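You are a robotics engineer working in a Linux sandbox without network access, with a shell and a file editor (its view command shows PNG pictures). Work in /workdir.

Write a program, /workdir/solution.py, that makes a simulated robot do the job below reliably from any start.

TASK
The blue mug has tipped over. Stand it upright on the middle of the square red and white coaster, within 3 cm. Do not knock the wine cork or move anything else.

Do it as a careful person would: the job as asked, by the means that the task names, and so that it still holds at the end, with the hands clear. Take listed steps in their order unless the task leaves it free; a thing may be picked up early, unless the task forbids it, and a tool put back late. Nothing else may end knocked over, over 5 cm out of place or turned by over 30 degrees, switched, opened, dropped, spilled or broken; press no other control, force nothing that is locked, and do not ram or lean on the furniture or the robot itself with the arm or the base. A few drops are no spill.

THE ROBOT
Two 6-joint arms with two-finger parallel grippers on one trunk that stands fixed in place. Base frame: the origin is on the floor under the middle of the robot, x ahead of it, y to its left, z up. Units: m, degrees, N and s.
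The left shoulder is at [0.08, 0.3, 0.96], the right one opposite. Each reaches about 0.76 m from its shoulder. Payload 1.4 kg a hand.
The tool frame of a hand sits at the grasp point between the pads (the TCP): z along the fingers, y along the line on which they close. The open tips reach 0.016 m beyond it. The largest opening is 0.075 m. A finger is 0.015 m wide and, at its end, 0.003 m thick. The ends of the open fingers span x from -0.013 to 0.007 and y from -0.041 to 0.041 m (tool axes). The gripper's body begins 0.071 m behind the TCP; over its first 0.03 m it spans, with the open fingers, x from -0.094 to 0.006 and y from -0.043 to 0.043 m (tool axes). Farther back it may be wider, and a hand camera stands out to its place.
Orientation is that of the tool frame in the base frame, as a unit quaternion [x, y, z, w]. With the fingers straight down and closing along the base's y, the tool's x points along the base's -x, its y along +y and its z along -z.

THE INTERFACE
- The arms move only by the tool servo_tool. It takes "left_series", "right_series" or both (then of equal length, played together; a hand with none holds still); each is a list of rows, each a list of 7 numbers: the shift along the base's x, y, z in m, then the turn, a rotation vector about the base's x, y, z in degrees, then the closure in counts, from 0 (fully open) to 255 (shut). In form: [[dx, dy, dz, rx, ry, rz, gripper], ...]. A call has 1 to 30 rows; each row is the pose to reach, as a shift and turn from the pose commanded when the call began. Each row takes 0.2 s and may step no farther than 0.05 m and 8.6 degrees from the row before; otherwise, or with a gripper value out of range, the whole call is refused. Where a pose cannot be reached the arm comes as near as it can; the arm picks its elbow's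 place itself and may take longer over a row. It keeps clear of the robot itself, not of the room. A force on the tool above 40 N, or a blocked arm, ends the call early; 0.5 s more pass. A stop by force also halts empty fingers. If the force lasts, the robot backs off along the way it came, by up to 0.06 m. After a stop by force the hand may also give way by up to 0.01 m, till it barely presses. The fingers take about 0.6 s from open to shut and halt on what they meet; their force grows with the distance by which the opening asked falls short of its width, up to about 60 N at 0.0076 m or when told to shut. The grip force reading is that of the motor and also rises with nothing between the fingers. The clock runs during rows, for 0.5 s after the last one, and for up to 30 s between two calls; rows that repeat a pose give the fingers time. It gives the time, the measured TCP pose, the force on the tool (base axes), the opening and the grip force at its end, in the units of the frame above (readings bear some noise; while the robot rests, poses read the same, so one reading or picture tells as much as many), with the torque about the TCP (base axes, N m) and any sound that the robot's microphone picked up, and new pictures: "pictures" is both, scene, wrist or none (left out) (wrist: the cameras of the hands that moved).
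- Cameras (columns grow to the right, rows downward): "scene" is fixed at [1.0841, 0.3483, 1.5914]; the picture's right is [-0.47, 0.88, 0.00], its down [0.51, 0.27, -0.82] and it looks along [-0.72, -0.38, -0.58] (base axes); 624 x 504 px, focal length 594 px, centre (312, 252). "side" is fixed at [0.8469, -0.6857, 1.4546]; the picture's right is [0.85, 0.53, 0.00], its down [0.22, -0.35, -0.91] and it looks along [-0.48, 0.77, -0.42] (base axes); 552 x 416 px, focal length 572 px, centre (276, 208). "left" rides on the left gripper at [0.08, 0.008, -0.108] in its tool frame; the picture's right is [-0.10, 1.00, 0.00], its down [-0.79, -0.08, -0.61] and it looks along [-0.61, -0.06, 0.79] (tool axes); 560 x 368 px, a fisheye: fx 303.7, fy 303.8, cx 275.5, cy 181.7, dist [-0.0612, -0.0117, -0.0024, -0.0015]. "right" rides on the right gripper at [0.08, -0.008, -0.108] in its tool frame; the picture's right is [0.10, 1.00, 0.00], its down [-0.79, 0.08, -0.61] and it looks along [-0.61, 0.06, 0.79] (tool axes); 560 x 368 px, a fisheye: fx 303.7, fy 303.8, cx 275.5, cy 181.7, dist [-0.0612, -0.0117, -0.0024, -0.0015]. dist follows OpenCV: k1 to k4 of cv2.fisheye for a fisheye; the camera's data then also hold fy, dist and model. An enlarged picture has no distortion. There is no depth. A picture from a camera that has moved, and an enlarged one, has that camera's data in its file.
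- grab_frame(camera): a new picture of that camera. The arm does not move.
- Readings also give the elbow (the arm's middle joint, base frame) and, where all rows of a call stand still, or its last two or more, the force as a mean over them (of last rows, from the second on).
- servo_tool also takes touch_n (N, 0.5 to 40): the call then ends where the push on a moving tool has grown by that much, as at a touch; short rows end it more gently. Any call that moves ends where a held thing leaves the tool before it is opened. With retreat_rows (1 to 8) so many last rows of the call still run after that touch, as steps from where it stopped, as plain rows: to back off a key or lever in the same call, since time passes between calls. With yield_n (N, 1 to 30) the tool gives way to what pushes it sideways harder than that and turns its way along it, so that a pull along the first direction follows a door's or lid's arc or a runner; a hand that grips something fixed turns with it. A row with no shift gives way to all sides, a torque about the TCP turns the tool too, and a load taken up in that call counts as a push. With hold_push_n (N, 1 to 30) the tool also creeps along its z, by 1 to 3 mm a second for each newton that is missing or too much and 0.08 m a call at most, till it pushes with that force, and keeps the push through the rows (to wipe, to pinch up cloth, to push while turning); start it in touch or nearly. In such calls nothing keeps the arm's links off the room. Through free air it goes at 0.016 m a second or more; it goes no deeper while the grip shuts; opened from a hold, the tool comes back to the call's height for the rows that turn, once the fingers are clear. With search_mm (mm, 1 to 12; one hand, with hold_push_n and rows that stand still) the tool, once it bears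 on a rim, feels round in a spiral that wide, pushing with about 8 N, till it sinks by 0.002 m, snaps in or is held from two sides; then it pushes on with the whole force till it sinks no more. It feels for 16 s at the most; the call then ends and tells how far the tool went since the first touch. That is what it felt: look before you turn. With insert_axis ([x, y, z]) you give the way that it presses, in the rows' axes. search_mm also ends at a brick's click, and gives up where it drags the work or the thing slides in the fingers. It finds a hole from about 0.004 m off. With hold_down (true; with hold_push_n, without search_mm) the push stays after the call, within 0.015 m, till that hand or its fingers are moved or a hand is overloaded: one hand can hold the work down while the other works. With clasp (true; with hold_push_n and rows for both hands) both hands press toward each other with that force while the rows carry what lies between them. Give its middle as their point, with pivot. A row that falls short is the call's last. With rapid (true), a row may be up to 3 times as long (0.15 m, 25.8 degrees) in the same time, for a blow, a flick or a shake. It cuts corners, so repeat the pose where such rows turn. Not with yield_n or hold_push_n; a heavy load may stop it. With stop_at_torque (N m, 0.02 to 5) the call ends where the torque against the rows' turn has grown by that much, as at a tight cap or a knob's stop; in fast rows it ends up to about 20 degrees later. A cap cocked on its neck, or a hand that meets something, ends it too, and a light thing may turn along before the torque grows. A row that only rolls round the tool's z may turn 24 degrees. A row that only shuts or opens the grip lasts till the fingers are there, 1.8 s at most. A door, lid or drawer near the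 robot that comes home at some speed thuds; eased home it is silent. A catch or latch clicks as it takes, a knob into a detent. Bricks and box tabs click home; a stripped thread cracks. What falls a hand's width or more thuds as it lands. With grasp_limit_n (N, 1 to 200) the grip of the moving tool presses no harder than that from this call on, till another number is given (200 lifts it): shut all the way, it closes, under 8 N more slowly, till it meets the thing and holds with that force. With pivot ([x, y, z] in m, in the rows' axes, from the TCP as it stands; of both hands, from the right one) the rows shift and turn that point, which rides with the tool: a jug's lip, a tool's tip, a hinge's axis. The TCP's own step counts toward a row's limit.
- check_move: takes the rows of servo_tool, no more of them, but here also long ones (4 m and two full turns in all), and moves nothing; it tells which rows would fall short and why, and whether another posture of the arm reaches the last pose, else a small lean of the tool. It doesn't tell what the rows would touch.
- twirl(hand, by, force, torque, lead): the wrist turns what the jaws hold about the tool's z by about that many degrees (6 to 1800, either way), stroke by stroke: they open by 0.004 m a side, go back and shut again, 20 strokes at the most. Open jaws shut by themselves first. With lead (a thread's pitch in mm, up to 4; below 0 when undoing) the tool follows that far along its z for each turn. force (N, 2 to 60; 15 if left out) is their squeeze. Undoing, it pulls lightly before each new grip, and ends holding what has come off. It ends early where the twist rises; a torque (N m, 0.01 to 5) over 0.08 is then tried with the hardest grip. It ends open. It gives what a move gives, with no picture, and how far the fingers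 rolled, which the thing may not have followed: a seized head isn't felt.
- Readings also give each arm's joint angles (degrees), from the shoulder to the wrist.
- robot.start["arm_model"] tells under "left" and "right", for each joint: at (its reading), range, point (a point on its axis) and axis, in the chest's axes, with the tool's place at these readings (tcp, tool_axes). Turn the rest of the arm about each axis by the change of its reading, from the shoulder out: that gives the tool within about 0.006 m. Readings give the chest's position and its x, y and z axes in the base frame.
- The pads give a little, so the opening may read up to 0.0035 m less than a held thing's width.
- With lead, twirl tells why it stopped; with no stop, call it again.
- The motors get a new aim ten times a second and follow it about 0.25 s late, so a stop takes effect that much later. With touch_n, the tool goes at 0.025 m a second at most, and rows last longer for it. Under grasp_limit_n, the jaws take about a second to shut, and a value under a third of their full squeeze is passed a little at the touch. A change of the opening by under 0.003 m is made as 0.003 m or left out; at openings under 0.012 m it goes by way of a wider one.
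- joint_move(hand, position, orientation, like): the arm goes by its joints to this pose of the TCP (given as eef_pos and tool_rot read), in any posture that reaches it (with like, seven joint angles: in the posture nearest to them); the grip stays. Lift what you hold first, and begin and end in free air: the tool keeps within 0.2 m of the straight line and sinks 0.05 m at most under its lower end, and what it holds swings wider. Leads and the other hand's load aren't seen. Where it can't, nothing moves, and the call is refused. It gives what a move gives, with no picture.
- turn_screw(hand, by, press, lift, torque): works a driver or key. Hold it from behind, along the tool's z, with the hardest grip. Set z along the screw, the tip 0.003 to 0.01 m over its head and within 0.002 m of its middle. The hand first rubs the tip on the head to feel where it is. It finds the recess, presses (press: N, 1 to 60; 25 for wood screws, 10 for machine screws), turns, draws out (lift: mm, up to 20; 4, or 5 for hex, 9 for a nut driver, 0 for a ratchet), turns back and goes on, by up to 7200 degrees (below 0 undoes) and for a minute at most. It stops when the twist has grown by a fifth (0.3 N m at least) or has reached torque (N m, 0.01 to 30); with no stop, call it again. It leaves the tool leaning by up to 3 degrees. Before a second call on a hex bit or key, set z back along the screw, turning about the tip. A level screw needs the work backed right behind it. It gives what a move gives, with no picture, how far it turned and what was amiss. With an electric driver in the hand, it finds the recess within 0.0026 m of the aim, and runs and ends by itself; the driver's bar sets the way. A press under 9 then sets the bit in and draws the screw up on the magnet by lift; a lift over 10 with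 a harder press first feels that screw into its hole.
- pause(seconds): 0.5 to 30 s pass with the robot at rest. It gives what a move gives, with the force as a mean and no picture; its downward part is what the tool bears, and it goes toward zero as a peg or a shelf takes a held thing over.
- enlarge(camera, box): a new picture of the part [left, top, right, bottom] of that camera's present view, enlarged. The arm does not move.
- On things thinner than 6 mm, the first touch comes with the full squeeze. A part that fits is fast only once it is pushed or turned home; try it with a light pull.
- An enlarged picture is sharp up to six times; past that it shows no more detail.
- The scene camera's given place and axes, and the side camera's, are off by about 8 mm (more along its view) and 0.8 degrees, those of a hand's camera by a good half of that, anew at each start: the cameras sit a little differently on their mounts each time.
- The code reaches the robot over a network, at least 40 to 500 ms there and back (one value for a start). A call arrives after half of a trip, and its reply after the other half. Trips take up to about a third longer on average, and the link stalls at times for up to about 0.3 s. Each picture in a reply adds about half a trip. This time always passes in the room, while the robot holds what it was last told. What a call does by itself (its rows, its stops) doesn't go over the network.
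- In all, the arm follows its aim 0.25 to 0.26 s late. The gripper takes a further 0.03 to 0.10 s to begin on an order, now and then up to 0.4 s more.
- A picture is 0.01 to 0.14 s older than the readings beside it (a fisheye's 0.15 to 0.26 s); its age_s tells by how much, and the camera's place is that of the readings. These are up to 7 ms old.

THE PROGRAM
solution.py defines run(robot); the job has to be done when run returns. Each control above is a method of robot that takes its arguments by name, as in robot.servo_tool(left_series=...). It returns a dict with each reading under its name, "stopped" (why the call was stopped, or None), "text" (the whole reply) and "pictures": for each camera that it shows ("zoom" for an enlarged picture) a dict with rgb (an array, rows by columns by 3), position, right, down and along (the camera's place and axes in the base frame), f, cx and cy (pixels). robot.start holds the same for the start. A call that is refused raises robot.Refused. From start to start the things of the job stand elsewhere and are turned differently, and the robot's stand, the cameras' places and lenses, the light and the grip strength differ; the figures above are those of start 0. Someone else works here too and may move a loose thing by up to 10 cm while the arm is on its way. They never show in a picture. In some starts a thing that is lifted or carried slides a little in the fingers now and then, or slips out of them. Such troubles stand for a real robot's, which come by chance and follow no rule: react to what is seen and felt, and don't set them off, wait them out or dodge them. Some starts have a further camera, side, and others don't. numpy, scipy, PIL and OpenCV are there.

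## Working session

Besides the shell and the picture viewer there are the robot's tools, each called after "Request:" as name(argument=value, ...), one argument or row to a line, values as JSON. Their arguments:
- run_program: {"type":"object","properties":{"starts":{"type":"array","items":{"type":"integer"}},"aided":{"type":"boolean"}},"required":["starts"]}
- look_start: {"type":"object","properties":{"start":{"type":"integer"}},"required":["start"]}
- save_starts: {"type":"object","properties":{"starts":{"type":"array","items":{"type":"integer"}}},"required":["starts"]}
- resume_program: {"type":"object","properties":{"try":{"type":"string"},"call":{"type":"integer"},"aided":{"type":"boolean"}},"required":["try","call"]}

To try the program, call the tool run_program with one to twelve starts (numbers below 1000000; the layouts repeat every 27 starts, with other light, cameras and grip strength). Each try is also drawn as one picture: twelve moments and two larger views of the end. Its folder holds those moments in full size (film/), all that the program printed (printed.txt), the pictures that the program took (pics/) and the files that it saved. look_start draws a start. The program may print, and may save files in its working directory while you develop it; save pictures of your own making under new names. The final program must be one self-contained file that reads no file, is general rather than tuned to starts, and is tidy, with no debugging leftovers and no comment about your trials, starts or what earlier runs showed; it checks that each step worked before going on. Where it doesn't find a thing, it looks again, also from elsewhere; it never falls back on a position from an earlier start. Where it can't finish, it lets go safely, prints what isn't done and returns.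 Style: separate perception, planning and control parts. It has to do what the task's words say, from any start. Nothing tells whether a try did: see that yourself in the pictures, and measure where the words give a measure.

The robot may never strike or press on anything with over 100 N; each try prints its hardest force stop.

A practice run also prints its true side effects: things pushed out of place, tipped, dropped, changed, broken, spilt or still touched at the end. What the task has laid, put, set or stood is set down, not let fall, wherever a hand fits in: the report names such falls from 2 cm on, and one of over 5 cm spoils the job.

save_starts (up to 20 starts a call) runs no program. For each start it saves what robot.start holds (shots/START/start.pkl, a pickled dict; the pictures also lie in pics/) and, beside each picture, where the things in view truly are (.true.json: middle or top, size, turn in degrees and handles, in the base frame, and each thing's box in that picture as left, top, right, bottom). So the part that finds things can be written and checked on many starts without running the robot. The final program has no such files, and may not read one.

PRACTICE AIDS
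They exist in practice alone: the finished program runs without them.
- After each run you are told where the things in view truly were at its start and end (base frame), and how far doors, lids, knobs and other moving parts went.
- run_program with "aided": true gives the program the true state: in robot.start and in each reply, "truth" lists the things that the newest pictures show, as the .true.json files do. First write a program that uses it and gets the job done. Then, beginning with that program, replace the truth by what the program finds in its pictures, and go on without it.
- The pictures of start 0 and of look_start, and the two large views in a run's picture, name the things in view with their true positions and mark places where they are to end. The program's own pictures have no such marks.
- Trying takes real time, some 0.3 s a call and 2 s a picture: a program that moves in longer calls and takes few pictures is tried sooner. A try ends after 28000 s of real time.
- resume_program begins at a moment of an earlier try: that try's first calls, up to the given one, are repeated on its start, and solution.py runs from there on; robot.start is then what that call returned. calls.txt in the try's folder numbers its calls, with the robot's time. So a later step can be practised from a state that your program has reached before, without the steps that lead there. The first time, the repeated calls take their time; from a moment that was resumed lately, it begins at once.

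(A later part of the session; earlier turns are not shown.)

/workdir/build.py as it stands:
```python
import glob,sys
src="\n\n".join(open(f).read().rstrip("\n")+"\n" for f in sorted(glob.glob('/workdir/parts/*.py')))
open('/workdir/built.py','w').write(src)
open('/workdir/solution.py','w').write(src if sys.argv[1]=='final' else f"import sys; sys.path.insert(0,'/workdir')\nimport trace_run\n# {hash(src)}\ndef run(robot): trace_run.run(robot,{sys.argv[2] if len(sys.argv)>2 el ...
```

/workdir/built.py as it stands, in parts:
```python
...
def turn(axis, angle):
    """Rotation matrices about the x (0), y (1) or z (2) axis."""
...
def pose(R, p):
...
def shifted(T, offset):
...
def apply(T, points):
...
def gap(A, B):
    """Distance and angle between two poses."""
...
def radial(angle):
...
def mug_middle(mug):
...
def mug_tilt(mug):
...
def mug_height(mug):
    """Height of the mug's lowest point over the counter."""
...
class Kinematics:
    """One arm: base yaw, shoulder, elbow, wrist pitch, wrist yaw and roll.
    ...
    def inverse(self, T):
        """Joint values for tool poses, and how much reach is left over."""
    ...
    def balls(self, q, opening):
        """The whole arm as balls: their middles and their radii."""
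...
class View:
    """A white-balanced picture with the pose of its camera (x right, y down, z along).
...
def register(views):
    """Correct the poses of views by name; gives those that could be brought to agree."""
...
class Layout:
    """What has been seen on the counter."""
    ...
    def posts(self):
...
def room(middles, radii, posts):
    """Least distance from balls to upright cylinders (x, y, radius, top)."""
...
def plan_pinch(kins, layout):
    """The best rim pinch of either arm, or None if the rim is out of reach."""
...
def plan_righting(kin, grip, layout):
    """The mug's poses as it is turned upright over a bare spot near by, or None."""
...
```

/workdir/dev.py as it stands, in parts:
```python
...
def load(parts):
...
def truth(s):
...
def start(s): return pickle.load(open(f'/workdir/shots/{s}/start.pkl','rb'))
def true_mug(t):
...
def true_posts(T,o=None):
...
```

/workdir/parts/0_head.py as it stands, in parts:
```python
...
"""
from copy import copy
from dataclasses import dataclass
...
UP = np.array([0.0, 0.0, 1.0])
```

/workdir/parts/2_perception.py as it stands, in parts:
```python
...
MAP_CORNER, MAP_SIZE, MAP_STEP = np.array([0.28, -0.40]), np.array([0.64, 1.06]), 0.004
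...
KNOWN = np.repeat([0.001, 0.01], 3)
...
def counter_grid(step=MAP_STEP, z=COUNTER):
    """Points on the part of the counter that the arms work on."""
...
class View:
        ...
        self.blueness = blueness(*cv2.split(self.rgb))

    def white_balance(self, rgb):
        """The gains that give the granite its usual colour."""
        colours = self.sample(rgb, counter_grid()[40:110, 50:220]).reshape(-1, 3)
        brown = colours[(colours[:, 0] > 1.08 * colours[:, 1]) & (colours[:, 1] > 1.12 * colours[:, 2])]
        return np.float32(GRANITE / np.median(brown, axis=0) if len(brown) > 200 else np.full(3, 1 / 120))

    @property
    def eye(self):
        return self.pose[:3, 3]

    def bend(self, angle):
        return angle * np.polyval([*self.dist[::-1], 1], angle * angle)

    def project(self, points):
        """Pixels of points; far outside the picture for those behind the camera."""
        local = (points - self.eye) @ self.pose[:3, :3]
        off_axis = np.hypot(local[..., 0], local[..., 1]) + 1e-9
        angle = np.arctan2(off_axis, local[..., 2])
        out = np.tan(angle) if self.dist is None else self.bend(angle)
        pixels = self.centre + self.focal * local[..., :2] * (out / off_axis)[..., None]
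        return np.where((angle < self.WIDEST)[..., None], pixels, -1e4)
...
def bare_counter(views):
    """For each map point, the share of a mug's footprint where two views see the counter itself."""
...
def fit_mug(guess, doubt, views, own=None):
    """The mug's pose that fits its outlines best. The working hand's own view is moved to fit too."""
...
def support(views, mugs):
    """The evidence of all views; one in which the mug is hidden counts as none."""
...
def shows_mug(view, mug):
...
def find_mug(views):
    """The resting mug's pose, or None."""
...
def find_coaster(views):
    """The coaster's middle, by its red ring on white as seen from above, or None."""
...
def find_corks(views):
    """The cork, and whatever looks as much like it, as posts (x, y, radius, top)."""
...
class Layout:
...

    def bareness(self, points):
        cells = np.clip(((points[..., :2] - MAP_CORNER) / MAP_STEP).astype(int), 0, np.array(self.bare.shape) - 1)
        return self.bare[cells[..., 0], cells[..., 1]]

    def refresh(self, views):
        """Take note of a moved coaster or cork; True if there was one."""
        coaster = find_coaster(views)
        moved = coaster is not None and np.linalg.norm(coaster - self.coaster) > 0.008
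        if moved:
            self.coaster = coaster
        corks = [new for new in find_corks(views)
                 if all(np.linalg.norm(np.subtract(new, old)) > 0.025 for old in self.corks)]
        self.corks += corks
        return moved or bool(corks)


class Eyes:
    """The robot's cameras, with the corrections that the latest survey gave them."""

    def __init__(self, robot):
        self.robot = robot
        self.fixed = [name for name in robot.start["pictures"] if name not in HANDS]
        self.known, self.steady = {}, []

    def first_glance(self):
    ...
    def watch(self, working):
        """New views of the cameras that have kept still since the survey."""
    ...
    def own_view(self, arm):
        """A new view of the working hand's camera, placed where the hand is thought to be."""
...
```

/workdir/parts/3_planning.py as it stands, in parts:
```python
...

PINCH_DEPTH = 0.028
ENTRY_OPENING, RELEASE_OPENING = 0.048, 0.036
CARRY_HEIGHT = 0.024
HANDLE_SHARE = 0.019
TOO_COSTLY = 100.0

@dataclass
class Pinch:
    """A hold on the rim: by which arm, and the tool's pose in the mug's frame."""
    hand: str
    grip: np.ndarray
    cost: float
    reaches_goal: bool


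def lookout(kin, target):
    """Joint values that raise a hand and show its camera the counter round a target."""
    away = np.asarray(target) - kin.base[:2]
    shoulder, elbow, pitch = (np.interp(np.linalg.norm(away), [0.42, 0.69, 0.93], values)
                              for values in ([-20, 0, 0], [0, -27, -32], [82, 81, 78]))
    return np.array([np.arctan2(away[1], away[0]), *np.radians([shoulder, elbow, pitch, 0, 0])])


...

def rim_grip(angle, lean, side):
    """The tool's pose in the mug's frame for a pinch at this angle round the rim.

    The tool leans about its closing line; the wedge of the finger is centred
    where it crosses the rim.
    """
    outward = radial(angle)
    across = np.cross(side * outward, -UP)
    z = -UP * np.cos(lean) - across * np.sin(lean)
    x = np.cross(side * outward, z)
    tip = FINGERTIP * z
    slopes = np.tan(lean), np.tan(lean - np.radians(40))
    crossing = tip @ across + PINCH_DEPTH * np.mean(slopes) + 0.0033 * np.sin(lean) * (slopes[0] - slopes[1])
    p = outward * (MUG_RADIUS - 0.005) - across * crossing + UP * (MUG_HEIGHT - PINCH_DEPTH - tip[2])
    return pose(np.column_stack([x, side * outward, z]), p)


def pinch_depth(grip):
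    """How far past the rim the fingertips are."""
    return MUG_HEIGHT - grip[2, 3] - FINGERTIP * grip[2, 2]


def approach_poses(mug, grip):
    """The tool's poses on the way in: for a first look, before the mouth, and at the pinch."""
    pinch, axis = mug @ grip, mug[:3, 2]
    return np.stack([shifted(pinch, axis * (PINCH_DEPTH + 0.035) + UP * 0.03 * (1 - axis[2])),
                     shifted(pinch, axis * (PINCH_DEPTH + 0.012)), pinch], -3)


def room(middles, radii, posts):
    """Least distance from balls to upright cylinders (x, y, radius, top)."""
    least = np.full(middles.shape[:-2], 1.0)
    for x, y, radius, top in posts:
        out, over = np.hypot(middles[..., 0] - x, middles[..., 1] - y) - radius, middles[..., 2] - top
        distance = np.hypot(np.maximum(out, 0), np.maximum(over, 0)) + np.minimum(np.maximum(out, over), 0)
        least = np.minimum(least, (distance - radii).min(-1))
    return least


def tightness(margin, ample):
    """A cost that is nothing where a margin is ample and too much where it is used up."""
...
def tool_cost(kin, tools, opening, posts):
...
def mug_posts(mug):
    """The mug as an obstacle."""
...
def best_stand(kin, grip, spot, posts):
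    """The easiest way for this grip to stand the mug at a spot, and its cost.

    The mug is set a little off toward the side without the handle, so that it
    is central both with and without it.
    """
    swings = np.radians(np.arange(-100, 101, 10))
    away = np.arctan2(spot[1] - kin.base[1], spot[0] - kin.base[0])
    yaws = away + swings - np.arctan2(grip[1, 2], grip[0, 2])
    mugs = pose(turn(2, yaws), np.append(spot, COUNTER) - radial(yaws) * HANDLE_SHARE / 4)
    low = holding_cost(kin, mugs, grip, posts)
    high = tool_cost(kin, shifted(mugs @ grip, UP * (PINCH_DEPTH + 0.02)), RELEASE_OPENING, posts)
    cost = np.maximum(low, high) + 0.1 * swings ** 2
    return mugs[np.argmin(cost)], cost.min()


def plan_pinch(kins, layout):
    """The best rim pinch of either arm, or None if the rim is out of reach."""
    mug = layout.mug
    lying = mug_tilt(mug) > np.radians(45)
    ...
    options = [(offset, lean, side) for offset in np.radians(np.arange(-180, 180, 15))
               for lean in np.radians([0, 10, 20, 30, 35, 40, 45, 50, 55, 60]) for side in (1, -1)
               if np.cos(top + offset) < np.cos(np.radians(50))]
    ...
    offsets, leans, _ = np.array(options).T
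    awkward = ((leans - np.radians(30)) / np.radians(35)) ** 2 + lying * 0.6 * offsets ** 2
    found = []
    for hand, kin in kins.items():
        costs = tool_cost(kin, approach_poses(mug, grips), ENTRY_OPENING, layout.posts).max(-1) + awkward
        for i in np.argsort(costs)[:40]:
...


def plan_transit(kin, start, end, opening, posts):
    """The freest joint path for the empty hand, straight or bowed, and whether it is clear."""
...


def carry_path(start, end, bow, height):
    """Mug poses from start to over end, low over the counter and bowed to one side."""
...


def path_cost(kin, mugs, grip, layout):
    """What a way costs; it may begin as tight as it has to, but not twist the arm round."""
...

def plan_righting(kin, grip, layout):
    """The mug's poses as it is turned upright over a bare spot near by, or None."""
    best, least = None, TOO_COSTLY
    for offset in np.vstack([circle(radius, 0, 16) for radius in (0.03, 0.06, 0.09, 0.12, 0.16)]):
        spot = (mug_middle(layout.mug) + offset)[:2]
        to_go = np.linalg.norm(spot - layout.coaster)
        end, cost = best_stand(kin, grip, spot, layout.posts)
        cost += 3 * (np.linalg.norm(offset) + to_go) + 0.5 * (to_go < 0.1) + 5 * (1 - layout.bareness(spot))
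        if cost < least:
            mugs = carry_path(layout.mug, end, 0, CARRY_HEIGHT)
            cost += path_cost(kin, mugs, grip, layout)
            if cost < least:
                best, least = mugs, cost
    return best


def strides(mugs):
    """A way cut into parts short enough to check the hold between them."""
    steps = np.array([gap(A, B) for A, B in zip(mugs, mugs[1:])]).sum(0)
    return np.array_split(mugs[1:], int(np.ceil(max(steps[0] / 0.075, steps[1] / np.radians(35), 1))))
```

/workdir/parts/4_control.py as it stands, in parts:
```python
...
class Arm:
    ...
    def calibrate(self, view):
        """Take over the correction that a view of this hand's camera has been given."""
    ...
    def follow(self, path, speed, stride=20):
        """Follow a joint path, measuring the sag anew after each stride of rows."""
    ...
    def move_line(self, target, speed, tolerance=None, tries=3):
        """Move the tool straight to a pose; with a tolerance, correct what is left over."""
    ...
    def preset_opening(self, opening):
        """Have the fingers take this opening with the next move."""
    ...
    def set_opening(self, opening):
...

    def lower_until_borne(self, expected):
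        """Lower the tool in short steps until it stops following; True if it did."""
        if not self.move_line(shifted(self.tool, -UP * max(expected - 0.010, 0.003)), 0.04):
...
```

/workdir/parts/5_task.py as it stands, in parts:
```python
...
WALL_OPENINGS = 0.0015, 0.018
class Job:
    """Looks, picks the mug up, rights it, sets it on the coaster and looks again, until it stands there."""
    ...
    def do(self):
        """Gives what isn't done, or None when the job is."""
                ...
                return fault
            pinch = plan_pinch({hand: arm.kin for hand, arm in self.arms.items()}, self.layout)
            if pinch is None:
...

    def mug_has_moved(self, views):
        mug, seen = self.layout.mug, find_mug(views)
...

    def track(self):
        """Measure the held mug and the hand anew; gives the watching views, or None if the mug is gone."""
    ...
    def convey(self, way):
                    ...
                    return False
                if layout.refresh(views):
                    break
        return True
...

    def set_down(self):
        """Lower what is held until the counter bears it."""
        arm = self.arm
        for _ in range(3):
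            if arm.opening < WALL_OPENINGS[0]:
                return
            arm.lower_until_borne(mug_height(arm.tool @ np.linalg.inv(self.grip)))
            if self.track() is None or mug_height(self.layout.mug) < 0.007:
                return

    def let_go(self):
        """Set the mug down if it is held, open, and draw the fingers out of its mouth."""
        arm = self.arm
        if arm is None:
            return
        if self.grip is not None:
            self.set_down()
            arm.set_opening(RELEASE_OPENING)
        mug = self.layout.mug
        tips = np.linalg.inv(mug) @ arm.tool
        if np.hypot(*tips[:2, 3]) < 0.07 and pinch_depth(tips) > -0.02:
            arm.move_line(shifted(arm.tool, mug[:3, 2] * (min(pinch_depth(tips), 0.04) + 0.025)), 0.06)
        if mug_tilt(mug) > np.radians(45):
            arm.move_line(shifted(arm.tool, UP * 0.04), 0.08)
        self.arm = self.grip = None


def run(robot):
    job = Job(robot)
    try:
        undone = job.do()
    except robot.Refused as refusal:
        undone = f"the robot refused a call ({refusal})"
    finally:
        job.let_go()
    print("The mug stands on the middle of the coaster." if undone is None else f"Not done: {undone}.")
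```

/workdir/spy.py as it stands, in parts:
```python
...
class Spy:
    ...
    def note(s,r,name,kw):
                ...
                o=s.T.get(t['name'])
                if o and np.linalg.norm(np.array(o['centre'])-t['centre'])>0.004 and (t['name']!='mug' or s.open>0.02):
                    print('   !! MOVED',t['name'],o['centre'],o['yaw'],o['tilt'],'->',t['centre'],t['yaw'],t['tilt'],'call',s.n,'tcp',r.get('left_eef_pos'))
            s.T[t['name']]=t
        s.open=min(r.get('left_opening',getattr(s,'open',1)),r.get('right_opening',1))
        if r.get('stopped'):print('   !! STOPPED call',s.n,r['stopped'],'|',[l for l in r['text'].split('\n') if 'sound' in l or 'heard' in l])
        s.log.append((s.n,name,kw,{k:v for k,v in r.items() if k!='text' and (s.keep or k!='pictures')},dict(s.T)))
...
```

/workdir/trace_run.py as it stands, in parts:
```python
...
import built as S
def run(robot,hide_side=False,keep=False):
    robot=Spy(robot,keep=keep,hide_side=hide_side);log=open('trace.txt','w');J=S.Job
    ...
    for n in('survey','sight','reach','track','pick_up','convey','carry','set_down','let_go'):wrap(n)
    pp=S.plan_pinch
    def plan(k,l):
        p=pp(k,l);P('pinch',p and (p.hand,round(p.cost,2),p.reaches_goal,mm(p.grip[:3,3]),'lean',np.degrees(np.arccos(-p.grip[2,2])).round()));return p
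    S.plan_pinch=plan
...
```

```bash
cd /workdir && cat > cl.py <<'E'
"""calls of a traced run: cl.py run start first last"""
from dev import *
r,s,a,b=sys.argv[1:5];L=pickle.load(open(f'runs/{r}_start{s}/log.pkl','rb'));hand=sys.argv[5] if len(sys.argv)>5 else 'left'
mm=lambda v:(np.asarray(v)*1000).round().astype(int).tolist()
for n,name,kw,rep,T in L:
    if int(a)<=n<=int(b):
        M=true_mug(T['mug'])
        if name=='grab_frame':print(n,'pic',kw['camera'],'mug',mm(M[:3,3]),T['mug']['tilt']) if kw['camera']=='scene' else 0
        else:
            rows=kw.get(hand+'_series',[[0]*7])
            print(n,name,len(rows),'cmd',mm(rows[-1][:3]),np.round(rows[-1][3:6]).tolist(),'t',rep.get('time'),'tcp',mm(rep[hand+'_eef_pos']),'F',np.round(rep[hand+'_contact_force']).tolist(),'open',rep[hand+'_opening'],rep.get('stopped') or '')
E
python3 cl.py 011 26 80 95; python3 cl.py 011 26 124 140;  python3 cl.py 011 33 74 90
```

```text
80 servo_tool 5 cmd [9, 65, -3] [-1.0, 0.0, 13.0] t 57.2 tcp [480, 185, 1013] F [8.0, -3.0, -0.0] open 0.0075 
81 pic scene mug [482, 218, 922] 1
85 servo_tool 3 cmd [1, 0, -16] [0.0, 0.0, -0.0] t 59.4 tcp [479, 185, 997] F [6.0, -1.0, -1.0] open 0.0075 
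86 servo_tool 2 cmd [0, 0, -8] [0.0, 0.0, 0.0] t 60.4 tcp [480, 185, 992] F [4.0, -2.0, -0.0] open 0.0075 
87 servo_tool 2 cmd [0, 0, -8] [0.0, 0.0, 0.0] t 61.3 tcp [486, 184, 993] F [5.0, -2.0, 2.0] open 0.0075 
88 pic scene mug [490, 221, 904] 3
92 servo_tool 3 cmd [0, 0, 0] [0.0, 0.0, 0.0] t 63.3 tcp [486, 184, 993] F [3.0, -1.0, -1.0] open 0.0355 
93 servo_tool 6 cmd [-5, -1, 59] [-0.0, -0.0, -0.0] t 65.1 tcp [485, 184, 1052] F [-4.0, 1.0, -5.0] open 0.0355 
94 servo_tool 11 cmd [-192, 7, 91] [3.0, 11.0, -14.0] t 68.2 tcp [296, 192, 1148] F [2.0, 1.0, -1.0] open 0.0746 
95 pic scene mug [490, 218, 901] 0
124 servo_tool 4 cmd [2, 0, 34] [0.0, 1.0, -0.0] t 87.3 tcp [460, 199, 1015] F [-6.0, 1.0, -6.0] open 0.0061 
125 pic scene mug [481, 226, 927] 1
129 servo_tool 4 cmd [-1, 0, -19] [-0.0, -0.0, -0.0] t 89.3 tcp [460, 198, 998] F [6.0, -0.0, 0.0] open 0.0061 
130 servo_tool 2 cmd [0, 0, -8] [0.0, 0.0, 0.0] t 90.3 tcp [461, 199, 990] F [8.0, -1.0, 0.0] open 0.0061 
131 servo_tool 2 cmd [0, 0, -8] [0.0, 0.0, 0.0] t 91.2 tcp [462, 198, 989] F [2.0, -1.0, 3.0] open 0.0061 
132 servo_tool 2 cmd [0, 0, -8] [0.0, 0.0, 0.0] t 92.2 tcp [468, 197, 989] F [4.0, -0.0, 5.0] open 0.0061 
133 pic scene mug [492, 224, 903] 2
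137 servo_tool 3 cmd [0, 0, 0] [0.0, 0.0, 0.0] t 94.2 tcp [468, 197, 985] F [1.0, -1.0, 2.0] open 0.0362 
138 servo_tool 6 cmd [0, -3, 56] [0.0, 1.0, 0.0] t 96.0 tcp [468, 195, 1041] F [-6.0, 2.0, -2.0] open 0.0362 
139 servo_tool 21 cmd [-193, 68, 77] [-0.0, 4.0, 34.0] t 101.1 tcp [278, 260, 1118] F [3.0, 0.0, 5.0] open 0.075 
140 servo_tool 1 cmd [0, 0, 0] [0, 0, 0] t 102.8 tcp [277, 260, 1118] F [2.0, -1.0, 2.0] open 0.075 
74 servo_tool 4 cmd [7, 42, -4] [-0.0, 1.0, 12.0] t 56.1 tcp [494, 31, 1006] F [10.0, -7.0, 1.0] open 0.0079 
75 pic scene mug [508, 59, 924] 1
79 servo_tool 3 cmd [0, 0, -15] [-0.0, 0.0, -0.0] t 58.7 tcp [493, 31, 992] F [9.0, -6.0, 0.0] open 0.0079 
80 servo_tool 2 cmd [0, 0, -8] [0.0, 0.0, 0.0] t 59.7 tcp [496, 29, 988] F [5.0, -4.0, -2.0] open 0.0073 
81 servo_tool 2 cmd [0, 0, -8] [0.0, 0.0, 0.0] t 60.7 tcp [495, 30, 987] F [4.0, -3.0, 2.0] open 0.0073 
82 pic scene mug [518, 55, 904] 5
86 servo_tool 3 cmd [0, 0, 0] [0.0, 0.0, 0.0] t 62.8 tcp [501, 28, 993] F [4.0, -2.0, 1.0] open 0.0363 
87 servo_tool 6 cmd [-3, 0, 47] [0.0, 0.0, -0.0] t 64.7 tcp [500, 28, 1047] F [-8.0, 5.0, -6.0] open 0.0363 
88 servo_tool 12 cmd [-197, 131, 109] [3.0, 9.0, 6.0] t 68.0 tcp [306, 158, 1153] F [-1.0, -1.0, -2.0] open 0.0749 
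89 pic scene mug [515, 55, 902] 0
```

```bash
cd /workdir && grep -h -m1 steady runs/01[01]_*/trace.txt | cut -d']' -f1 | sort | uniq -c; python3 - <<'E'
from dev import *
print([s for s in range(40) if 'side' not in start(s)['pictures']])
E
cat t_plan.py | head -40
cat > t_moved.py <<'E'
from dev import *
S=load('0123');rng=np.random.default_rng(1);bad=[];n=0;costs=[]
for s in range(27):
    st=start(s);T=truth(s);kins={h:S.Kinematics(st,h) for h in S.HANDS};posts=true_posts(T);M=true_mug(T['mug']);c=np.array(T['coaster']['centre'][:2])
    for k in range(5):
        a=rng.uniform(0,6.28);d=rng.uniform(.04,.1)*np.array([np.cos(a),np.sin(a),0]);yaw=np.radians(rng.uniform(-30,30))
        mid=S.mug_middle(M);R=S.turn(2,yaw);N=S.pose(R@M[:3,:3],mid+d+R@(M[:3,3]-mid))
        if S.room(S.apply(N,S.MUG_BALLS[:,:3]),S.MUG_BALLS[:,3],posts)<0.02:continue
        L=S.Layout(N,c,posts[2:],posts[:2],np.ones((160,265),np.float32));p=S.plan_pinch(kins,L);n+=1
        ok=p is not None and S.plan_righting(kins[p.hand],p.grip,L) is not None
        if not ok or p.cost>5:print(s,(M[:2,3]*1000).round(),(d[:2]*1000).round(),round(np.degrees(yaw)),p and (p.hand,round(p.cost,1),p.reaches_goal),ok)
        if not ok:bad.append(s)
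print(len(bad),'of',n)
E
time python3 t_moved.py
```

```text
     15     steady ['scene', 'side', 'left', 'right'
[]
from dev import *
import time
S=load('01234')
for s in range(27):
    st=start(s);T=truth(s);kins={h:S.Kinematics(st,h) for h in S.HANDS};tp=true_posts(T)
    o=np.array(T['wooden board']['centre'][:2])-[0.57,-0.37];g=S.counter_grid()
    import cv2
    M=true_mug(T['mug'])
    bare=cv2.blur(np.float32((g[...,0]>0.4+o[0])&(g[...,0]<0.7+o[0])&(g[...,1]>-0.2+o[1])&(np.linalg.norm(g[...,:2]-S.mug_middle(M)[:2],axis=-1)>0.055)),(25,25))
    L=S.Layout(M,np.array(T['coaster']['centre'][:2]),tp[2:],tp[:2],bare);t=time.time()
    p=S.plan_pinch(kins,L);k=kins[p.hand];A=S.approach_poses(M,p.grip);mid=(S.mug_middle(M)[:2]+L.coaster)/2
    path,clear=S.plan_transit(k,S.lookout(k,mid),k.inverse(A[0])[0],0.048,tp+S.mug_posts(M))
    r=S.plan_righting(k,p.grip,L);rc=S.path_cost(k,r,p.grip,L);L.mug=r[-1];d=S.plan_delivery(k,p.grip,L)
    def info(q,op=0.048):
        b,rr=k.balls(q,op);w,wr=kins['right'].balls(S.lookout(kins['right'],mid),0.075)
        return 'room %3d jm %2d arm %3d'%(S.room(b,rr,tp).min()*1000,np.degrees(k.margin(q).min()),(np.linalg.norm(b[...,None,:]-w,axis=-1)-rr[:,None]-wr).min()*1000)
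    print(s,p.hand,'%.1f'%p.cost,'lean %d'%np.degrees(np.arccos(-p.grip[2,2])),'ang %d'%np.degrees(np.arctan2(p.grip[1,3],p.grip[0,3])),'| A',info(k.inverse(A)[0]),'sp %d'%(k.inverse(A)[1].min()*1000),'| T',clear,info(path),'| R %.1f'%rc,(r[-1][:2,3]-S.mug_middle(M)[:2]).round(2),info(k.inverse(r@p.grip)[0],.008),'| D %.1f'%S.path_cost(k,d,p.grip,L),'h %d'%(S.mug_height(d).max()*1000),info(k.inverse(d@p.grip)[0],.008),len(S.strides(r)),len(S.strides(d)),'%.1f'%(time.time()-t))
0 [ 594. -138.] [ 56. -19.] -5 None False
0 [ 594. -138.] [84. 15.] 2 None False
1 [594. -88.] [ 81. -20.] 2 None False
2 [594. -88.] [70. 18.] -2 None False
3 [ 594. -138.] [ 12. -50.] 18 ('left', np.float64(0.0), np.True_) False
3 [ 594. -138.] [ 59. -71.] -2 ('left', np.float64(5.9), np.True_) True
4 [ 544. -138.] [ 48. -11.] -1 ('left', np.float64(9.3), np.True_) True
5 [ 544. -138.] [32. 54.] -11 ('left', np.float64(5.1), np.True_) True
6 [ 644. -138.] [56.  2.] -5 None False
6 [ 644. -138.] [61. 48.] -7 None False
6 [ 644. -138.] [ 52. -58.] 19 ('left', np.float64(2.7), np.True_) False
7 [ 594. -138.] [55. -1.] -15 None False
8 [ 594. -138.] [40. 33.] -13 None False
9 [594. -88.] [  8. -71.] -21 ('left', np.float64(5.5), np.True_) True
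10 [ 544. -188.] [ 63. -14.] -12 None False
10 [ 544. -188.] [24. 59.] -16 ('left', np.float64(6.7), np.True_) True
12 [644. -88.] [ -1. -67.] -17 None False
12 [644. -88.] [ 34. -23.] -12 None False
14 [ 544. -138.] [87. 44.] 2 None False
14 [ 544. -138.] [40. 58.] -21 None False
15 [ 594. -138.] [48. 14.] -18 None False
15 [ 594. -138.] [ 84. -25.] 10 ('left', np.float64(9.8), np.True_) True
15 [ 594. -138.] [ 54. -80.] -29 None False
16 [ 594. -138.] [45. 42.] -24 None False
17 [ 594. -138.] [-31.  27.] -25 ('left', np.float64(5.3), np.True_) True
17 [ 594. -138.] [ 44. -39.] -29 None False
17 [ 594. -138.] [ 20. -39.] -24 None False
17 [ 594. -138.] [ 83. -20.] -10 None False
18 [594. -88.] [43. 47.] -10 ('left', np.float64(21.1), np.True_) True
18 [594. -88.] [ 46. -46.] -25 None False
18 [594. -88.] [ 69. -35.] -23 None False
18 [594. -88.] [52. 44.] -24 None False
19 [ 594. -188.] [ 31. -82.] 25 ('left', np.float64(0.1), np.True_) False
19 [ 594. -188.] [43.  7.] 28 ('left', np.float64(0.1), np.True_) False
19 [ 594. -188.] [  1. -44.] -20 ('left', np.float64(30.2), np.True_) True
21 [ 594. -188.] [ 75. -26.] 5 None False
21 [ 594. -188.] [40. 17.] -17 None False
21 [ 594. -188.] [64. 75.] -30 None False
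21 [ 594. -188.] [42. 13.] -25 None False
23 [ 644. -138.] [20. 84.] -13 None False
23 [ 644. -138.] [ 60. -37.] -12 None False
23 [ 644. -138.] [32. 61.] -7 ('left', np.float64(94.9), np.True_) True
23 [ 644. -138.] [-50. -49.] -28 None False
24 [ 594. -188.] [ 21. -37.] 20 ('left', np.float64(0.1), np.True_) False
25 [ 594. -138.] [ 83. -30.] 29 ('left', np.float64(0.1), np.True_) False
26 [ 594. -138.] [64. -5.] -12 None False
26 [ 594. -138.] [ 26. -63.] -14 ('left', np.float64(6.5), np.True_) True
36 of 135
real	0m15.290s
user	0m15.122s
sys	0m0.180s
```

```bash
cd /workdir && ls runs/011_start26/pics | head -12; cat runs/011_start26/pics/$(ls runs/011_start26/pics | grep -v true | grep json | grep left | head -2 | tail -1); echo; head -14 runs/011_start26/calls.txt | cut -c1-150; du -sh runs; df -h /workdir | tail -1
```

```text
000_left.json
000_left.png
000_right.json
000_right.png
000_scene.json
000_scene.png
000_side.json
000_side.png
006_scene.json
006_scene.png
007_side.json
007_side.png
{"position": [0.191, 0.2513, 1.1932], "right": [0.4741, 0.8791, 0.0499], "down": [0.2802, -0.2044, 0.9379], "along": [0.8346, -0.4307, -0.3433], "f": 303.7, "cx": 275.5, "cy": 181.7, "fy": 303.8, "dist": [-0.0612, -0.0117, -0.0024, -0.0015], "model": "fisheye", "age_s": 0.23}
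1 1.9 s servo_tool
2 3.3 s servo_tool
3 5.7 s servo_tool
4 8.6 s servo_tool
5 8.6 s grab_frame
6 8.8 s grab_frame
7 8.9 s grab_frame
8 9.0 s grab_frame
9 17.3 s servo_tool
10 17.4 s grab_frame
11 17.5 s grab_frame
12 17.7 s grab_frame
13 20.9 s servo_tool
14 21.0 s grab_frame
1.2G	runs
/dev/vda        252G  2.7G   79G   4% /
```

```bash
cd /workdir && ls runs/011_start26/pics | grep png | head -16 | tr '\n' ' '; cat >> dev.py <<'E'
def run_pics(folder):
    """[(number, camera, picture)] of a run"""
    import cv2
    out=[]
    for f in sorted(glob.glob(folder+'/pics/*.png')):
        n,cam=os.path.basename(f)[:-4].split('_',1);p=json.load(open(f[:-4]+'.json'));p['rgb']=cv2.imread(f)[...,::-1];out.append((int(n),cam,p))
    return out
def first_survey(folder,hide=()):
    P=[p for p in run_pics(folder) if p[0]>0][:4]
    return {c:p for n,c,p in P if c not in hide}
E
cat > t_bare2.py <<'E'
from dev import *
import cv2
from itertools import combinations
S=load('012');rows=[]
for hide in ((),('side',)):
    row=[]
    for s in (23,26,32,36,37,30):
        V={c:S.View(p) for c,p in first_survey(f'runs/011_start{s}',hide).items()};st=S.register(V);views=list(st.values())
        a=np.max([cv2.GaussianBlur(a*b,(0,0),3.5) for a,b in combinations(map(S.speckle,views),2)],axis=0)
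        im=np.dstack([np.clip(a*255,0,255)]*3).astype(np.uint8);im[a>0.4,1]=255;row.append(im.transpose(1,0,2)[::-1]);print(s,list(st))
    rows.append(np.hstack(row))
cv2.imwrite('v/a.png',cv2.resize(np.vstack(rows),None,fx=1.3,fy=1.3))
E
python3 t_bare2.py
```

```text
000_left.png 000_right.png 000_scene.png 000_side.png 006_scene.png 007_side.png 008_left.png 009_right.png 012_scene.png 013_side.png 014_right.png 016_scene.png 017_side.png 018_right.png 022_scene.png 023_side.png 23 ['scene', 'side', 'left', 'right']
26 ['scene', 'side', 'left', 'right']
32 ['scene', 'side', 'left', 'right']
36 ['scene', 'side', 'left', 'right']
37 ['scene', 'side', 'left', 'right']
30 ['scene', 'side', 'left', 'right']
23 ['scene', 'left', 'right']
26 ['scene', 'left', 'right']
32 ['scene', 'left', 'right']
36 ['scene', 'left', 'right']
37 ['scene', 'left', 'right']
30 ['scene', 'left', 'right']
```

View /workdir/v/a.png

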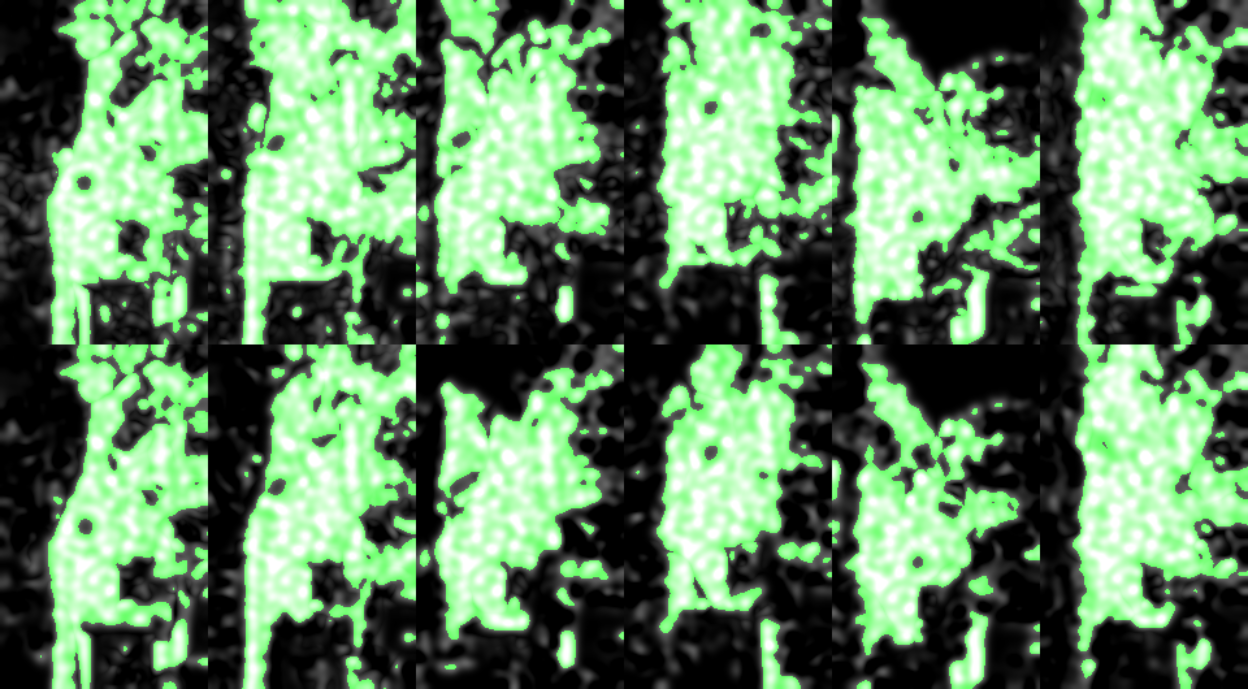

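```bash
cd /workdir && cp -r parts old/parts_ctx3a && python3 - <<'E'
import re
def sub(path,old,new):
    s=open(path).read();assert s.count(old)==1,(path,old,s.count(old));open(path,'w').write(s.replace(old,new))
P='parts/3_planning.py'
sub(P,'''PINCH_DEPTH = 0.028
''','''PINCH_DEPTH, PINCH_SPAN = 0.028, 0.042
FINGER_WEDGE = np.radians(40)
''')
s=open(P).read()
a=s.index('def rim_grip');b=s.index('def room(')
s=s[:a]+'''def rim_grip(angle, lean, side):
    """The tool's pose in the mug's frame for a pinch at this angle round the rim.

    The tool leans about its closing line. What the wedge-shaped finger has inside
    the mug is centred on the wall, and kept narrow enough to lie against it.
    """
    outward = radial(angle)
    across = np.cross(side * outward, -UP)
    z = -UP * np.cos(lean) - across * np.sin(lean)
    x = np.cross(side * outward, z)
    tip = FINGERTIP * z
    slopes = np.tan(lean), np.tan(min(lean - FINGER_WEDGE, 0))
    spread = slopes[0] - slopes[1]
    depth = min(PINCH_DEPTH, PINCH_SPAN / spread)
    middle = tip @ across + depth * np.mean(slopes) + 0.0033 * np.sin(lean) * min(spread, 1)
    p = outward * (MUG_RADIUS - 0.005) - across * middle + UP * (MUG_HEIGHT - depth - tip[2])
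    return pose(np.column_stack([x, side * outward, z]), p)


def pinch_depth(grip):
    """How far past the rim the fingertips are."""
    return MUG_HEIGHT - grip[..., 2, 3] - FINGERTIP * grip[..., 2, 2]


def drawn_out(grip, clearance):
    """The grip moved back along the finger's wedge until the tips are this clear of the rim."""
    back = grip[..., :3, :3] @ [-np.sin(FINGER_WEDGE / 2), 0, -np.cos(FINGER_WEDGE / 2)]
    length = (pinch_depth(grip) + clearance) / np.maximum(back[..., 2], 0.5)
    return shifted(grip, back * length[..., None])


def approach_poses(mug, grip):
    """The tool's poses on the way in: for a first look, before the mouth, and at the pinch."""
    look = shifted(mug @ drawn_out(grip, 0.032), UP * 0.03 * (1 - mug[2, 2]))
    return np.stack([look, mug @ drawn_out(grip, 0.012), mug @ grip], -3)


'''+s[b:]
open(P,'w').write(s)
sub(P,"radial(yaws) * HANDLE_SHARE / 4)","radial(yaws) * HANDLE_SHARE / 3)")
sub(P,"tool_cost(kin, shifted(mugs @ grip, UP * (PINCH_DEPTH + 0.02)), RELEASE_OPENING, posts)","tool_cost(kin, mugs @ drawn_out(grip, 0.02), RELEASE_OPENING, posts)")
sub(P,"[0, 10, 20, 30, 35, 40, 45, 50, 55, 60]","[0, 10, 20, 30, 35, 40, 45, 50, 55, 60, 65]")
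sub(P,"lying * 0.6 * offsets ** 2\n","lying * 0.6 * offsets ** 2\n    awkward += 150 * (PINCH_DEPTH - pinch_depth(grips))\n")
s=open(P).read()
a=s.index('def plan_righting');b=s.index('def strides(')
s=s[:a]+'''def plan_righting(kin, grip, layout):
    """The mug's poses as it is turned upright over a bare spot well inside the counter, or None."""
    spots = counter_grid(0.02).reshape(-1, 3)[:, :2]
    away, to_go = (np.linalg.norm(spots - place, axis=1) for place in (mug_middle(layout.mug)[:2], layout.coaster))
    drawbacks = (3 * (away + to_go) + 0.5 * (to_go < 0.09) + 5 * (1 - layout.bareness(spots))
                 + 3 * tightness(spots[:, 0] - layout.front - 0.03, 0.11))
    best, least = None, TOO_COSTLY
    for i in np.argsort(drawbacks)[:300]:
        if drawbacks[i] >= least:
            break
        end, cost = best_stand(kin, grip, spots[i], layout.posts)
        if drawbacks[i] + cost < least:
            mugs = carry_path(layout.mug, end, 0, CARRY_HEIGHT)
            cost += drawbacks[i] + path_cost(kin, mugs, grip, layout)
            if cost < least:
                best, least = mugs, cost
    return best


'''+s[b:]
open(P,'w').write(s)
P='parts/2_perception.py'
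sub(P,'''    def bareness(self, points):''','''    @property
    def front(self):
        """The x of the counter's front edge."""
        profile = np.percentile(self.bare, 85, axis=1)
        return MAP_CORNER[0] + MAP_STEP * np.argmax(profile > 0.6)

    def bareness(self, points):''')
E
cat > t_front.py <<'E'
from dev import *
S=load('012')
for hide in ((),('side',)):
  for s in (23,24,25,26,28,30,32,33,34,35,36,37):
    V={c:S.View(p) for c,p in first_survey(f'runs/011_start{s}',hide).items()};views=list(S.register(V).values())
    L=S.Layout(0,0,0,0,S.bare_counter(views));o=truth(s)['wooden board']['centre'][0]-0.57
    print(s,round((L.front-0.4-o)*1000),end=' | ')
  print()
E
python3 t_front.py; sed -i "s/np.ones((160,265),np.float32))/__import__('cv2').blur(np.float32(S.counter_grid()[...,0]>T['wooden board']['centre'][0]-0.18),(25,25)))/" t_moved.py; time python3 t_moved.py
```

```text
23 -2 | 24 4 | 25 12 | 26 0 | 28 12 | 30 4 | 32 10 | 33 6 | 34 16 | 35 16 | 36 12 | 37 10 | 
23 2 | 24 4 | 25 16 | 26 4 | 28 16 | 30 8 | 32 22 | 33 6 | 34 16 | 35 24 | 36 16 | 37 14 | 
0 [ 594. -138.] [84. 15.] 2 ('left', np.float64(12.2), np.True_) True
2 [594. -88.] [70. 18.] -2 ('left', np.float64(8.3), np.True_) True
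6 [ 644. -138.] [56.  2.] -5 ('left', np.float64(5.5), np.True_) True
6 [ 644. -138.] [61. 48.] -7 ('left', np.float64(10.9), np.True_) True
7 [ 594. -138.] [55. -1.] -15 ('left', np.float64(10.0), np.True_) True
8 [ 594. -138.] [40. 33.] -13 ('left', np.float64(5.6), np.True_) True
10 [ 544. -188.] [ 63. -14.] -12 ('left', np.float64(6.6), np.True_) True
14 [ 544. -138.] [87. 44.] 2 ('left', np.float64(16.8), np.True_) True
14 [ 544. -138.] [40. 58.] -21 None False
15 [ 594. -138.] [48. 14.] -18 None False
15 [ 594. -138.] [ 54. -80.] -29 None False
16 [ 594. -138.] [45. 42.] -24 None False
17 [ 594. -138.] [ 44. -39.] -29 None False
17 [ 594. -138.] [ 83. -20.] -10 None False
18 [594. -88.] [ 46. -46.] -25 ('left', np.float64(51.7), np.True_) True
18 [594. -88.] [ 69. -35.] -23 None False
18 [594. -88.] [52. 44.] -24 None False
21 [ 594. -188.] [40. 17.] -17 ('left', np.float64(9.3), np.True_) True
21 [ 594. -188.] [64. 75.] -30 None False
21 [ 594. -188.] [42. 13.] -25 None False
23 [ 644. -138.] [20. 84.] -13 None False
23 [ 644. -138.] [ 60. -37.] -12 None False
23 [ 644. -138.] [32. 61.] -7 ('left', np.float64(94.4), np.True_) True
26 [ 594. -138.] [64. -5.] -12 ('left', np.float64(13.3), np.True_) True
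12 of 135
real	0m24.765s
user	0m24.623s
sys	0m0.220s
```

```bash
cd /workdir && python3 - <<'E'
def sub(path,old,new):
    s=open(path).read();assert s.count(old)==1,(path,old,s.count(old));open(path,'w').write(s.replace(old,new))
def cut(path,a,b,new):
    s=open(path).read();i=s.index(a);j=s.index(b,i) if b else len(s);open(path,'w').write(s[:i]+new+s[j:])
P='parts/3_planning.py'
cut(P,'@dataclass\nclass Pinch','def lookout','''@dataclass
class Pinch:
    """A hold on the rim: by which arm, the tool's pose in the mug's frame, and the joint path toward it."""
    hand: str
    grip: np.ndarray
    path: np.ndarray
    reaches_goal: bool


''')
s=open(P).read();i=s.index('def plan_transit');j=s.index('def carry_path');transit=s[i:j];open(P,'w').write(s[:i]+s[j:])
cut(P,'def plan_pinch','def carry_path',transit+'''def rim_grips(mug):
    """All pinches that keep clear of the handle, and how awkward each is."""
    lying = mug_tilt(mug) > np.radians(45)
    top = np.arctan2(mug[2, 1], mug[2, 0]) if lying else 0.0
    options = [(offset, lean, side) for offset in np.radians(np.arange(-180, 180, 15))
               for lean in np.radians([0, 10, 20, 30, 35, 40, 45, 50, 55, 60, 65]) for side in (1, -1)
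               if np.cos(top + offset) < np.cos(np.radians(50))]
    grips = np.array([rim_grip(top + offset, lean, side) for offset, lean, side in options])
    offsets, leans, _ = np.array(options).T
    return grips, (((leans - np.radians(30)) / np.radians(35)) ** 2 + lying * 0.6 * offsets ** 2
                   + 150 * (PINCH_DEPTH - pinch_depth(grips)))


def plan_pinch(arms, layout):
    """The best pinch that either arm has a clear way to, or None."""
    grips, awkward = rim_grips(layout.mug)
    approaches = approach_poses(layout.mug, grips)
    options = []
    for arm in arms:
        costs = tool_cost(arm.kin, approaches, ENTRY_OPENING, layout.posts).max(-1) + awkward
        for i in np.argsort(costs)[:40]:
            if costs[i] < TOO_COSTLY:
                stand = best_stand(arm.kin, grips[i], layout.coaster, layout.posts)[1]
                options.append((costs[i] + min(stand, 20.0), arm, i, stand < TOO_COSTLY))
    for _, arm, i, reaches_goal in sorted(options, key=lambda option: option[0])[:20]:
        path, clear = plan_transit(arm.kin, arm.q, arm.kin.inverse(approaches[i, 0])[0], ENTRY_OPENING,
                                   layout.posts + mug_posts(layout.mug))
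        if clear:
            return Pinch(arm.hand, grips[i], path, reaches_goal)
    return None


''')
cut('parts/4_control.py','\n    def lower_until_borne',None,'')
P='parts/2_perception.py'
cut(P,'    def refresh(self, views):','class Eyes','''    def refresh_mug(self, views):
        """Take note of a resting mug that is no longer where it was; True if so."""
        seen = find_mug(views)
        if seen is None or np.subtract(*support(views, [seen, self.mug])) < 0.15:
            return False
        shift = np.linalg.norm(mug_middle(seen) - mug_middle(self.mug))
        moved = shift > 0.008 or seen[:3, 2] @ self.mug[:3, 2] < 0.98
        if moved:
            self.mug = seen
        return moved

    def refresh_coaster(self, views):
        """Take note of a moved coaster; True if it has moved."""
        seen = find_coaster(views)
        moved = seen is not None and np.linalg.norm(seen - self.coaster) > 0.008
        if moved:
            self.coaster = seen
        return moved

    def refresh_corks(self, views):
        """Take note of corks in new places; gives them."""
        news = [seen for seen in find_corks(views)
                if all(np.linalg.norm(np.subtract(seen, known)) > 0.025 for known in self.corks)]
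        self.corks += news
        return news


''')
P='parts/5_task.py'
sub(P,"plan_pinch({hand: arm.kin for hand, arm in self.arms.items()}, self.layout)","plan_pinch(self.arms.values(), self.layout)")
cut(P,'    def mug_has_moved','    def track(','''    def undisturbed(self, views, path):
        """Whether the mug still rests where it did and no cork has come near this joint path."""
        corks = self.layout.refresh_corks(views)
        free = room(*self.arm.kin.balls(path, ENTRY_OPENING), corks).min() > 0.04
        return not self.layout.refresh_mug(views) and free

    def sight(self, path):
        """Find the hand's true place by the resting mug; False if things aren't where they were."""
        views = self.eyes.watch(self.arm.hand)
        if not self.undisturbed(views, path):
            return False
        own = self.eyes.own_view(self.arm)
        mug = fit_mug(self.layout.mug, KNOWN, views, own)
        if not shows_mug(own, mug):
            return False
        self.arm.calibrate(own)
        self.layout.mug = mug
        return True

    def reach(self, pinch):
        """Bring the open fingers astride the mug's wall; True if they are."""
        arm = self.arm
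        approach = approach_poses(self.layout.mug, pinch.grip)[1:]
        way_in = arm.kin.inverse(approach)[0]
        arm.preset_opening(ENTRY_OPENING)
        for first, last in ((1, 22), (22, 34)):
            ahead = np.vstack([pinch.path[last:], way_in])
            if not (arm.follow(pinch.path[first:last], 0.15) and self.undisturbed(self.eyes.watch(arm.hand), ahead)):
                return False
        if not (arm.follow(pinch.path[34:], 0.1) and self.sight(way_in)):
            return False
        for target in approach:
            for _ in range(3):
                if not (arm.move_line(target, 0.05, 0.003, tries=2) and self.sight(way_in)):
                    return False
                if gap(arm.tool, target)[0] < 0.005:
                    break
            if gap(arm.tool, target)[0] > 0.010:
                return False
        return True

''')
sub(P,'''                if layout.refresh(views):
                    break''','''                if layout.refresh_coaster(views) | bool(layout.refresh_corks(views)):
                    break''')
cut(P,'    def set_down(',None,'''    def set_down(self):
        """Lower what is held until it rests on what lies below."""
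        arm = self.arm
        for _ in range(3):
            if arm.opening < WALL_OPENINGS[0]:
                return
            height = mug_height(arm.tool @ np.linalg.inv(self.grip))
            arm.move_line(shifted(arm.tool, -UP * max(height, 0.002)), 0.03)
            if self.track() is None or mug_height(self.layout.mug) < 0.006:
                return

    def let_go(self):
        """Set the mug down if it is held, open, and draw the fingers out of its mouth."""
        arm = self.arm
        if arm is None:
            return
        if self.grip is not None:
            self.set_down()
            arm.set_opening(RELEASE_OPENING)
        mug = self.layout.mug
        grip = np.linalg.inv(mug) @ arm.tool
        if np.hypot(*grip[:2, 3]) < 0.07 and -0.02 < pinch_depth(grip) < 0.05:
            arm.move_line(mug @ drawn_out(grip, 0.025), 0.06)
        if mug_tilt(mug) > np.radians(45):
            arm.move_line(shifted(arm.tool, UP * 0.04), 0.08)
        self.arm = self.grip = None


def run(robot):
    job = Job(robot)
    try:
        undone = job.do()
    except robot.Refused as refusal:
        undone = f"the robot refused a call ({refusal})"
        with suppress(robot.Refused):
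            job.let_go()
    print("The mug stands on the middle of the coaster." if undone is None else f"Not done: {undone}.")
''')
sub('parts/0_head.py','from copy import copy','from contextlib import suppress\nfrom copy import copy')
P='trace_run.py'
sub(P,"(p.hand,round(p.cost,2),p.reaches_goal,","(p.hand,bool(p.reaches_goal),")
sub(P,"def run(robot,hide_side=False,keep=False):","def run(robot,hide_side=False,keep=False,fake=None):")
sub(P,"    pp=S.plan_pinch\n","""    if fake:   # the first survey reports a thing somewhere else: as if it were moved just after it
        sv=S.Eyes.survey;done=[];rng=np.random.default_rng(int(robot.T['coaster']['centre'][0]*1e3))
        def survey(self):
            L=sv(self)
            if not done:
                done.append(1);what=fake if fake!='any' else ['mug','coaster','cork'][rng.integers(3)]
                a=rng.uniform(*((1.6,4.7) if what=='mug' else (-1.5,1.5)));d=rng.uniform(.02,.1)*np.array([np.cos(a),np.sin(a),0]);print('   fake',what,mm(d))
                if what=='mug':L.mug=S.shifted(L.mug,d)
                if what=='coaster':L.coaster=L.coaster+d[:2]
                if what=='cork':L.corks=[(x+d[0],y+d[1],r,t) for x,y,r,t in L.corks]
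            return L
        S.Eyes.survey=survey
    pp=S.plan_pinch
""")
sub('spy.py',"and (t['name']!='mug' or s.open>0.02):","and (t['name']!='mug' or s.open>0.02 and min(r.get('left_opening',1),r.get('right_opening',1))>0.02 and s.n>s.shut+5):")
sub('spy.py',"        if r.get('stopped')","        if s.open<0.02:s.shut=s.n\n        if r.get('stopped')")
sub('spy.py',"s.n=0;","s.n=0;s.shut=-9;")
E
sed -i "s/s.open=min(r.get('left_opening',getattr(s,'open',1)),r.get('right_opening',1))/s.open=min(r['left_opening'],r['right_opening']) if 'left_opening' in r and 'right_opening' in r else getattr(s,'open',1)/" spy.py
python3 build.py trace "hide_side=True" && python3 -c "import built" && python3 - <<'E'
import pickle
L=pickle.load(open('/workdir/runs/011_start23/log.pkl','rb'))
print([k for k in L[5][3]],[k for k in L[4][3]][:6])
E
```

```text
['stopped', 'taken', 'truth'] ['stopped', 'time', 'left_eef_pos', 'left_tool_rot', 'left_contact_force', 'left_moment']
```

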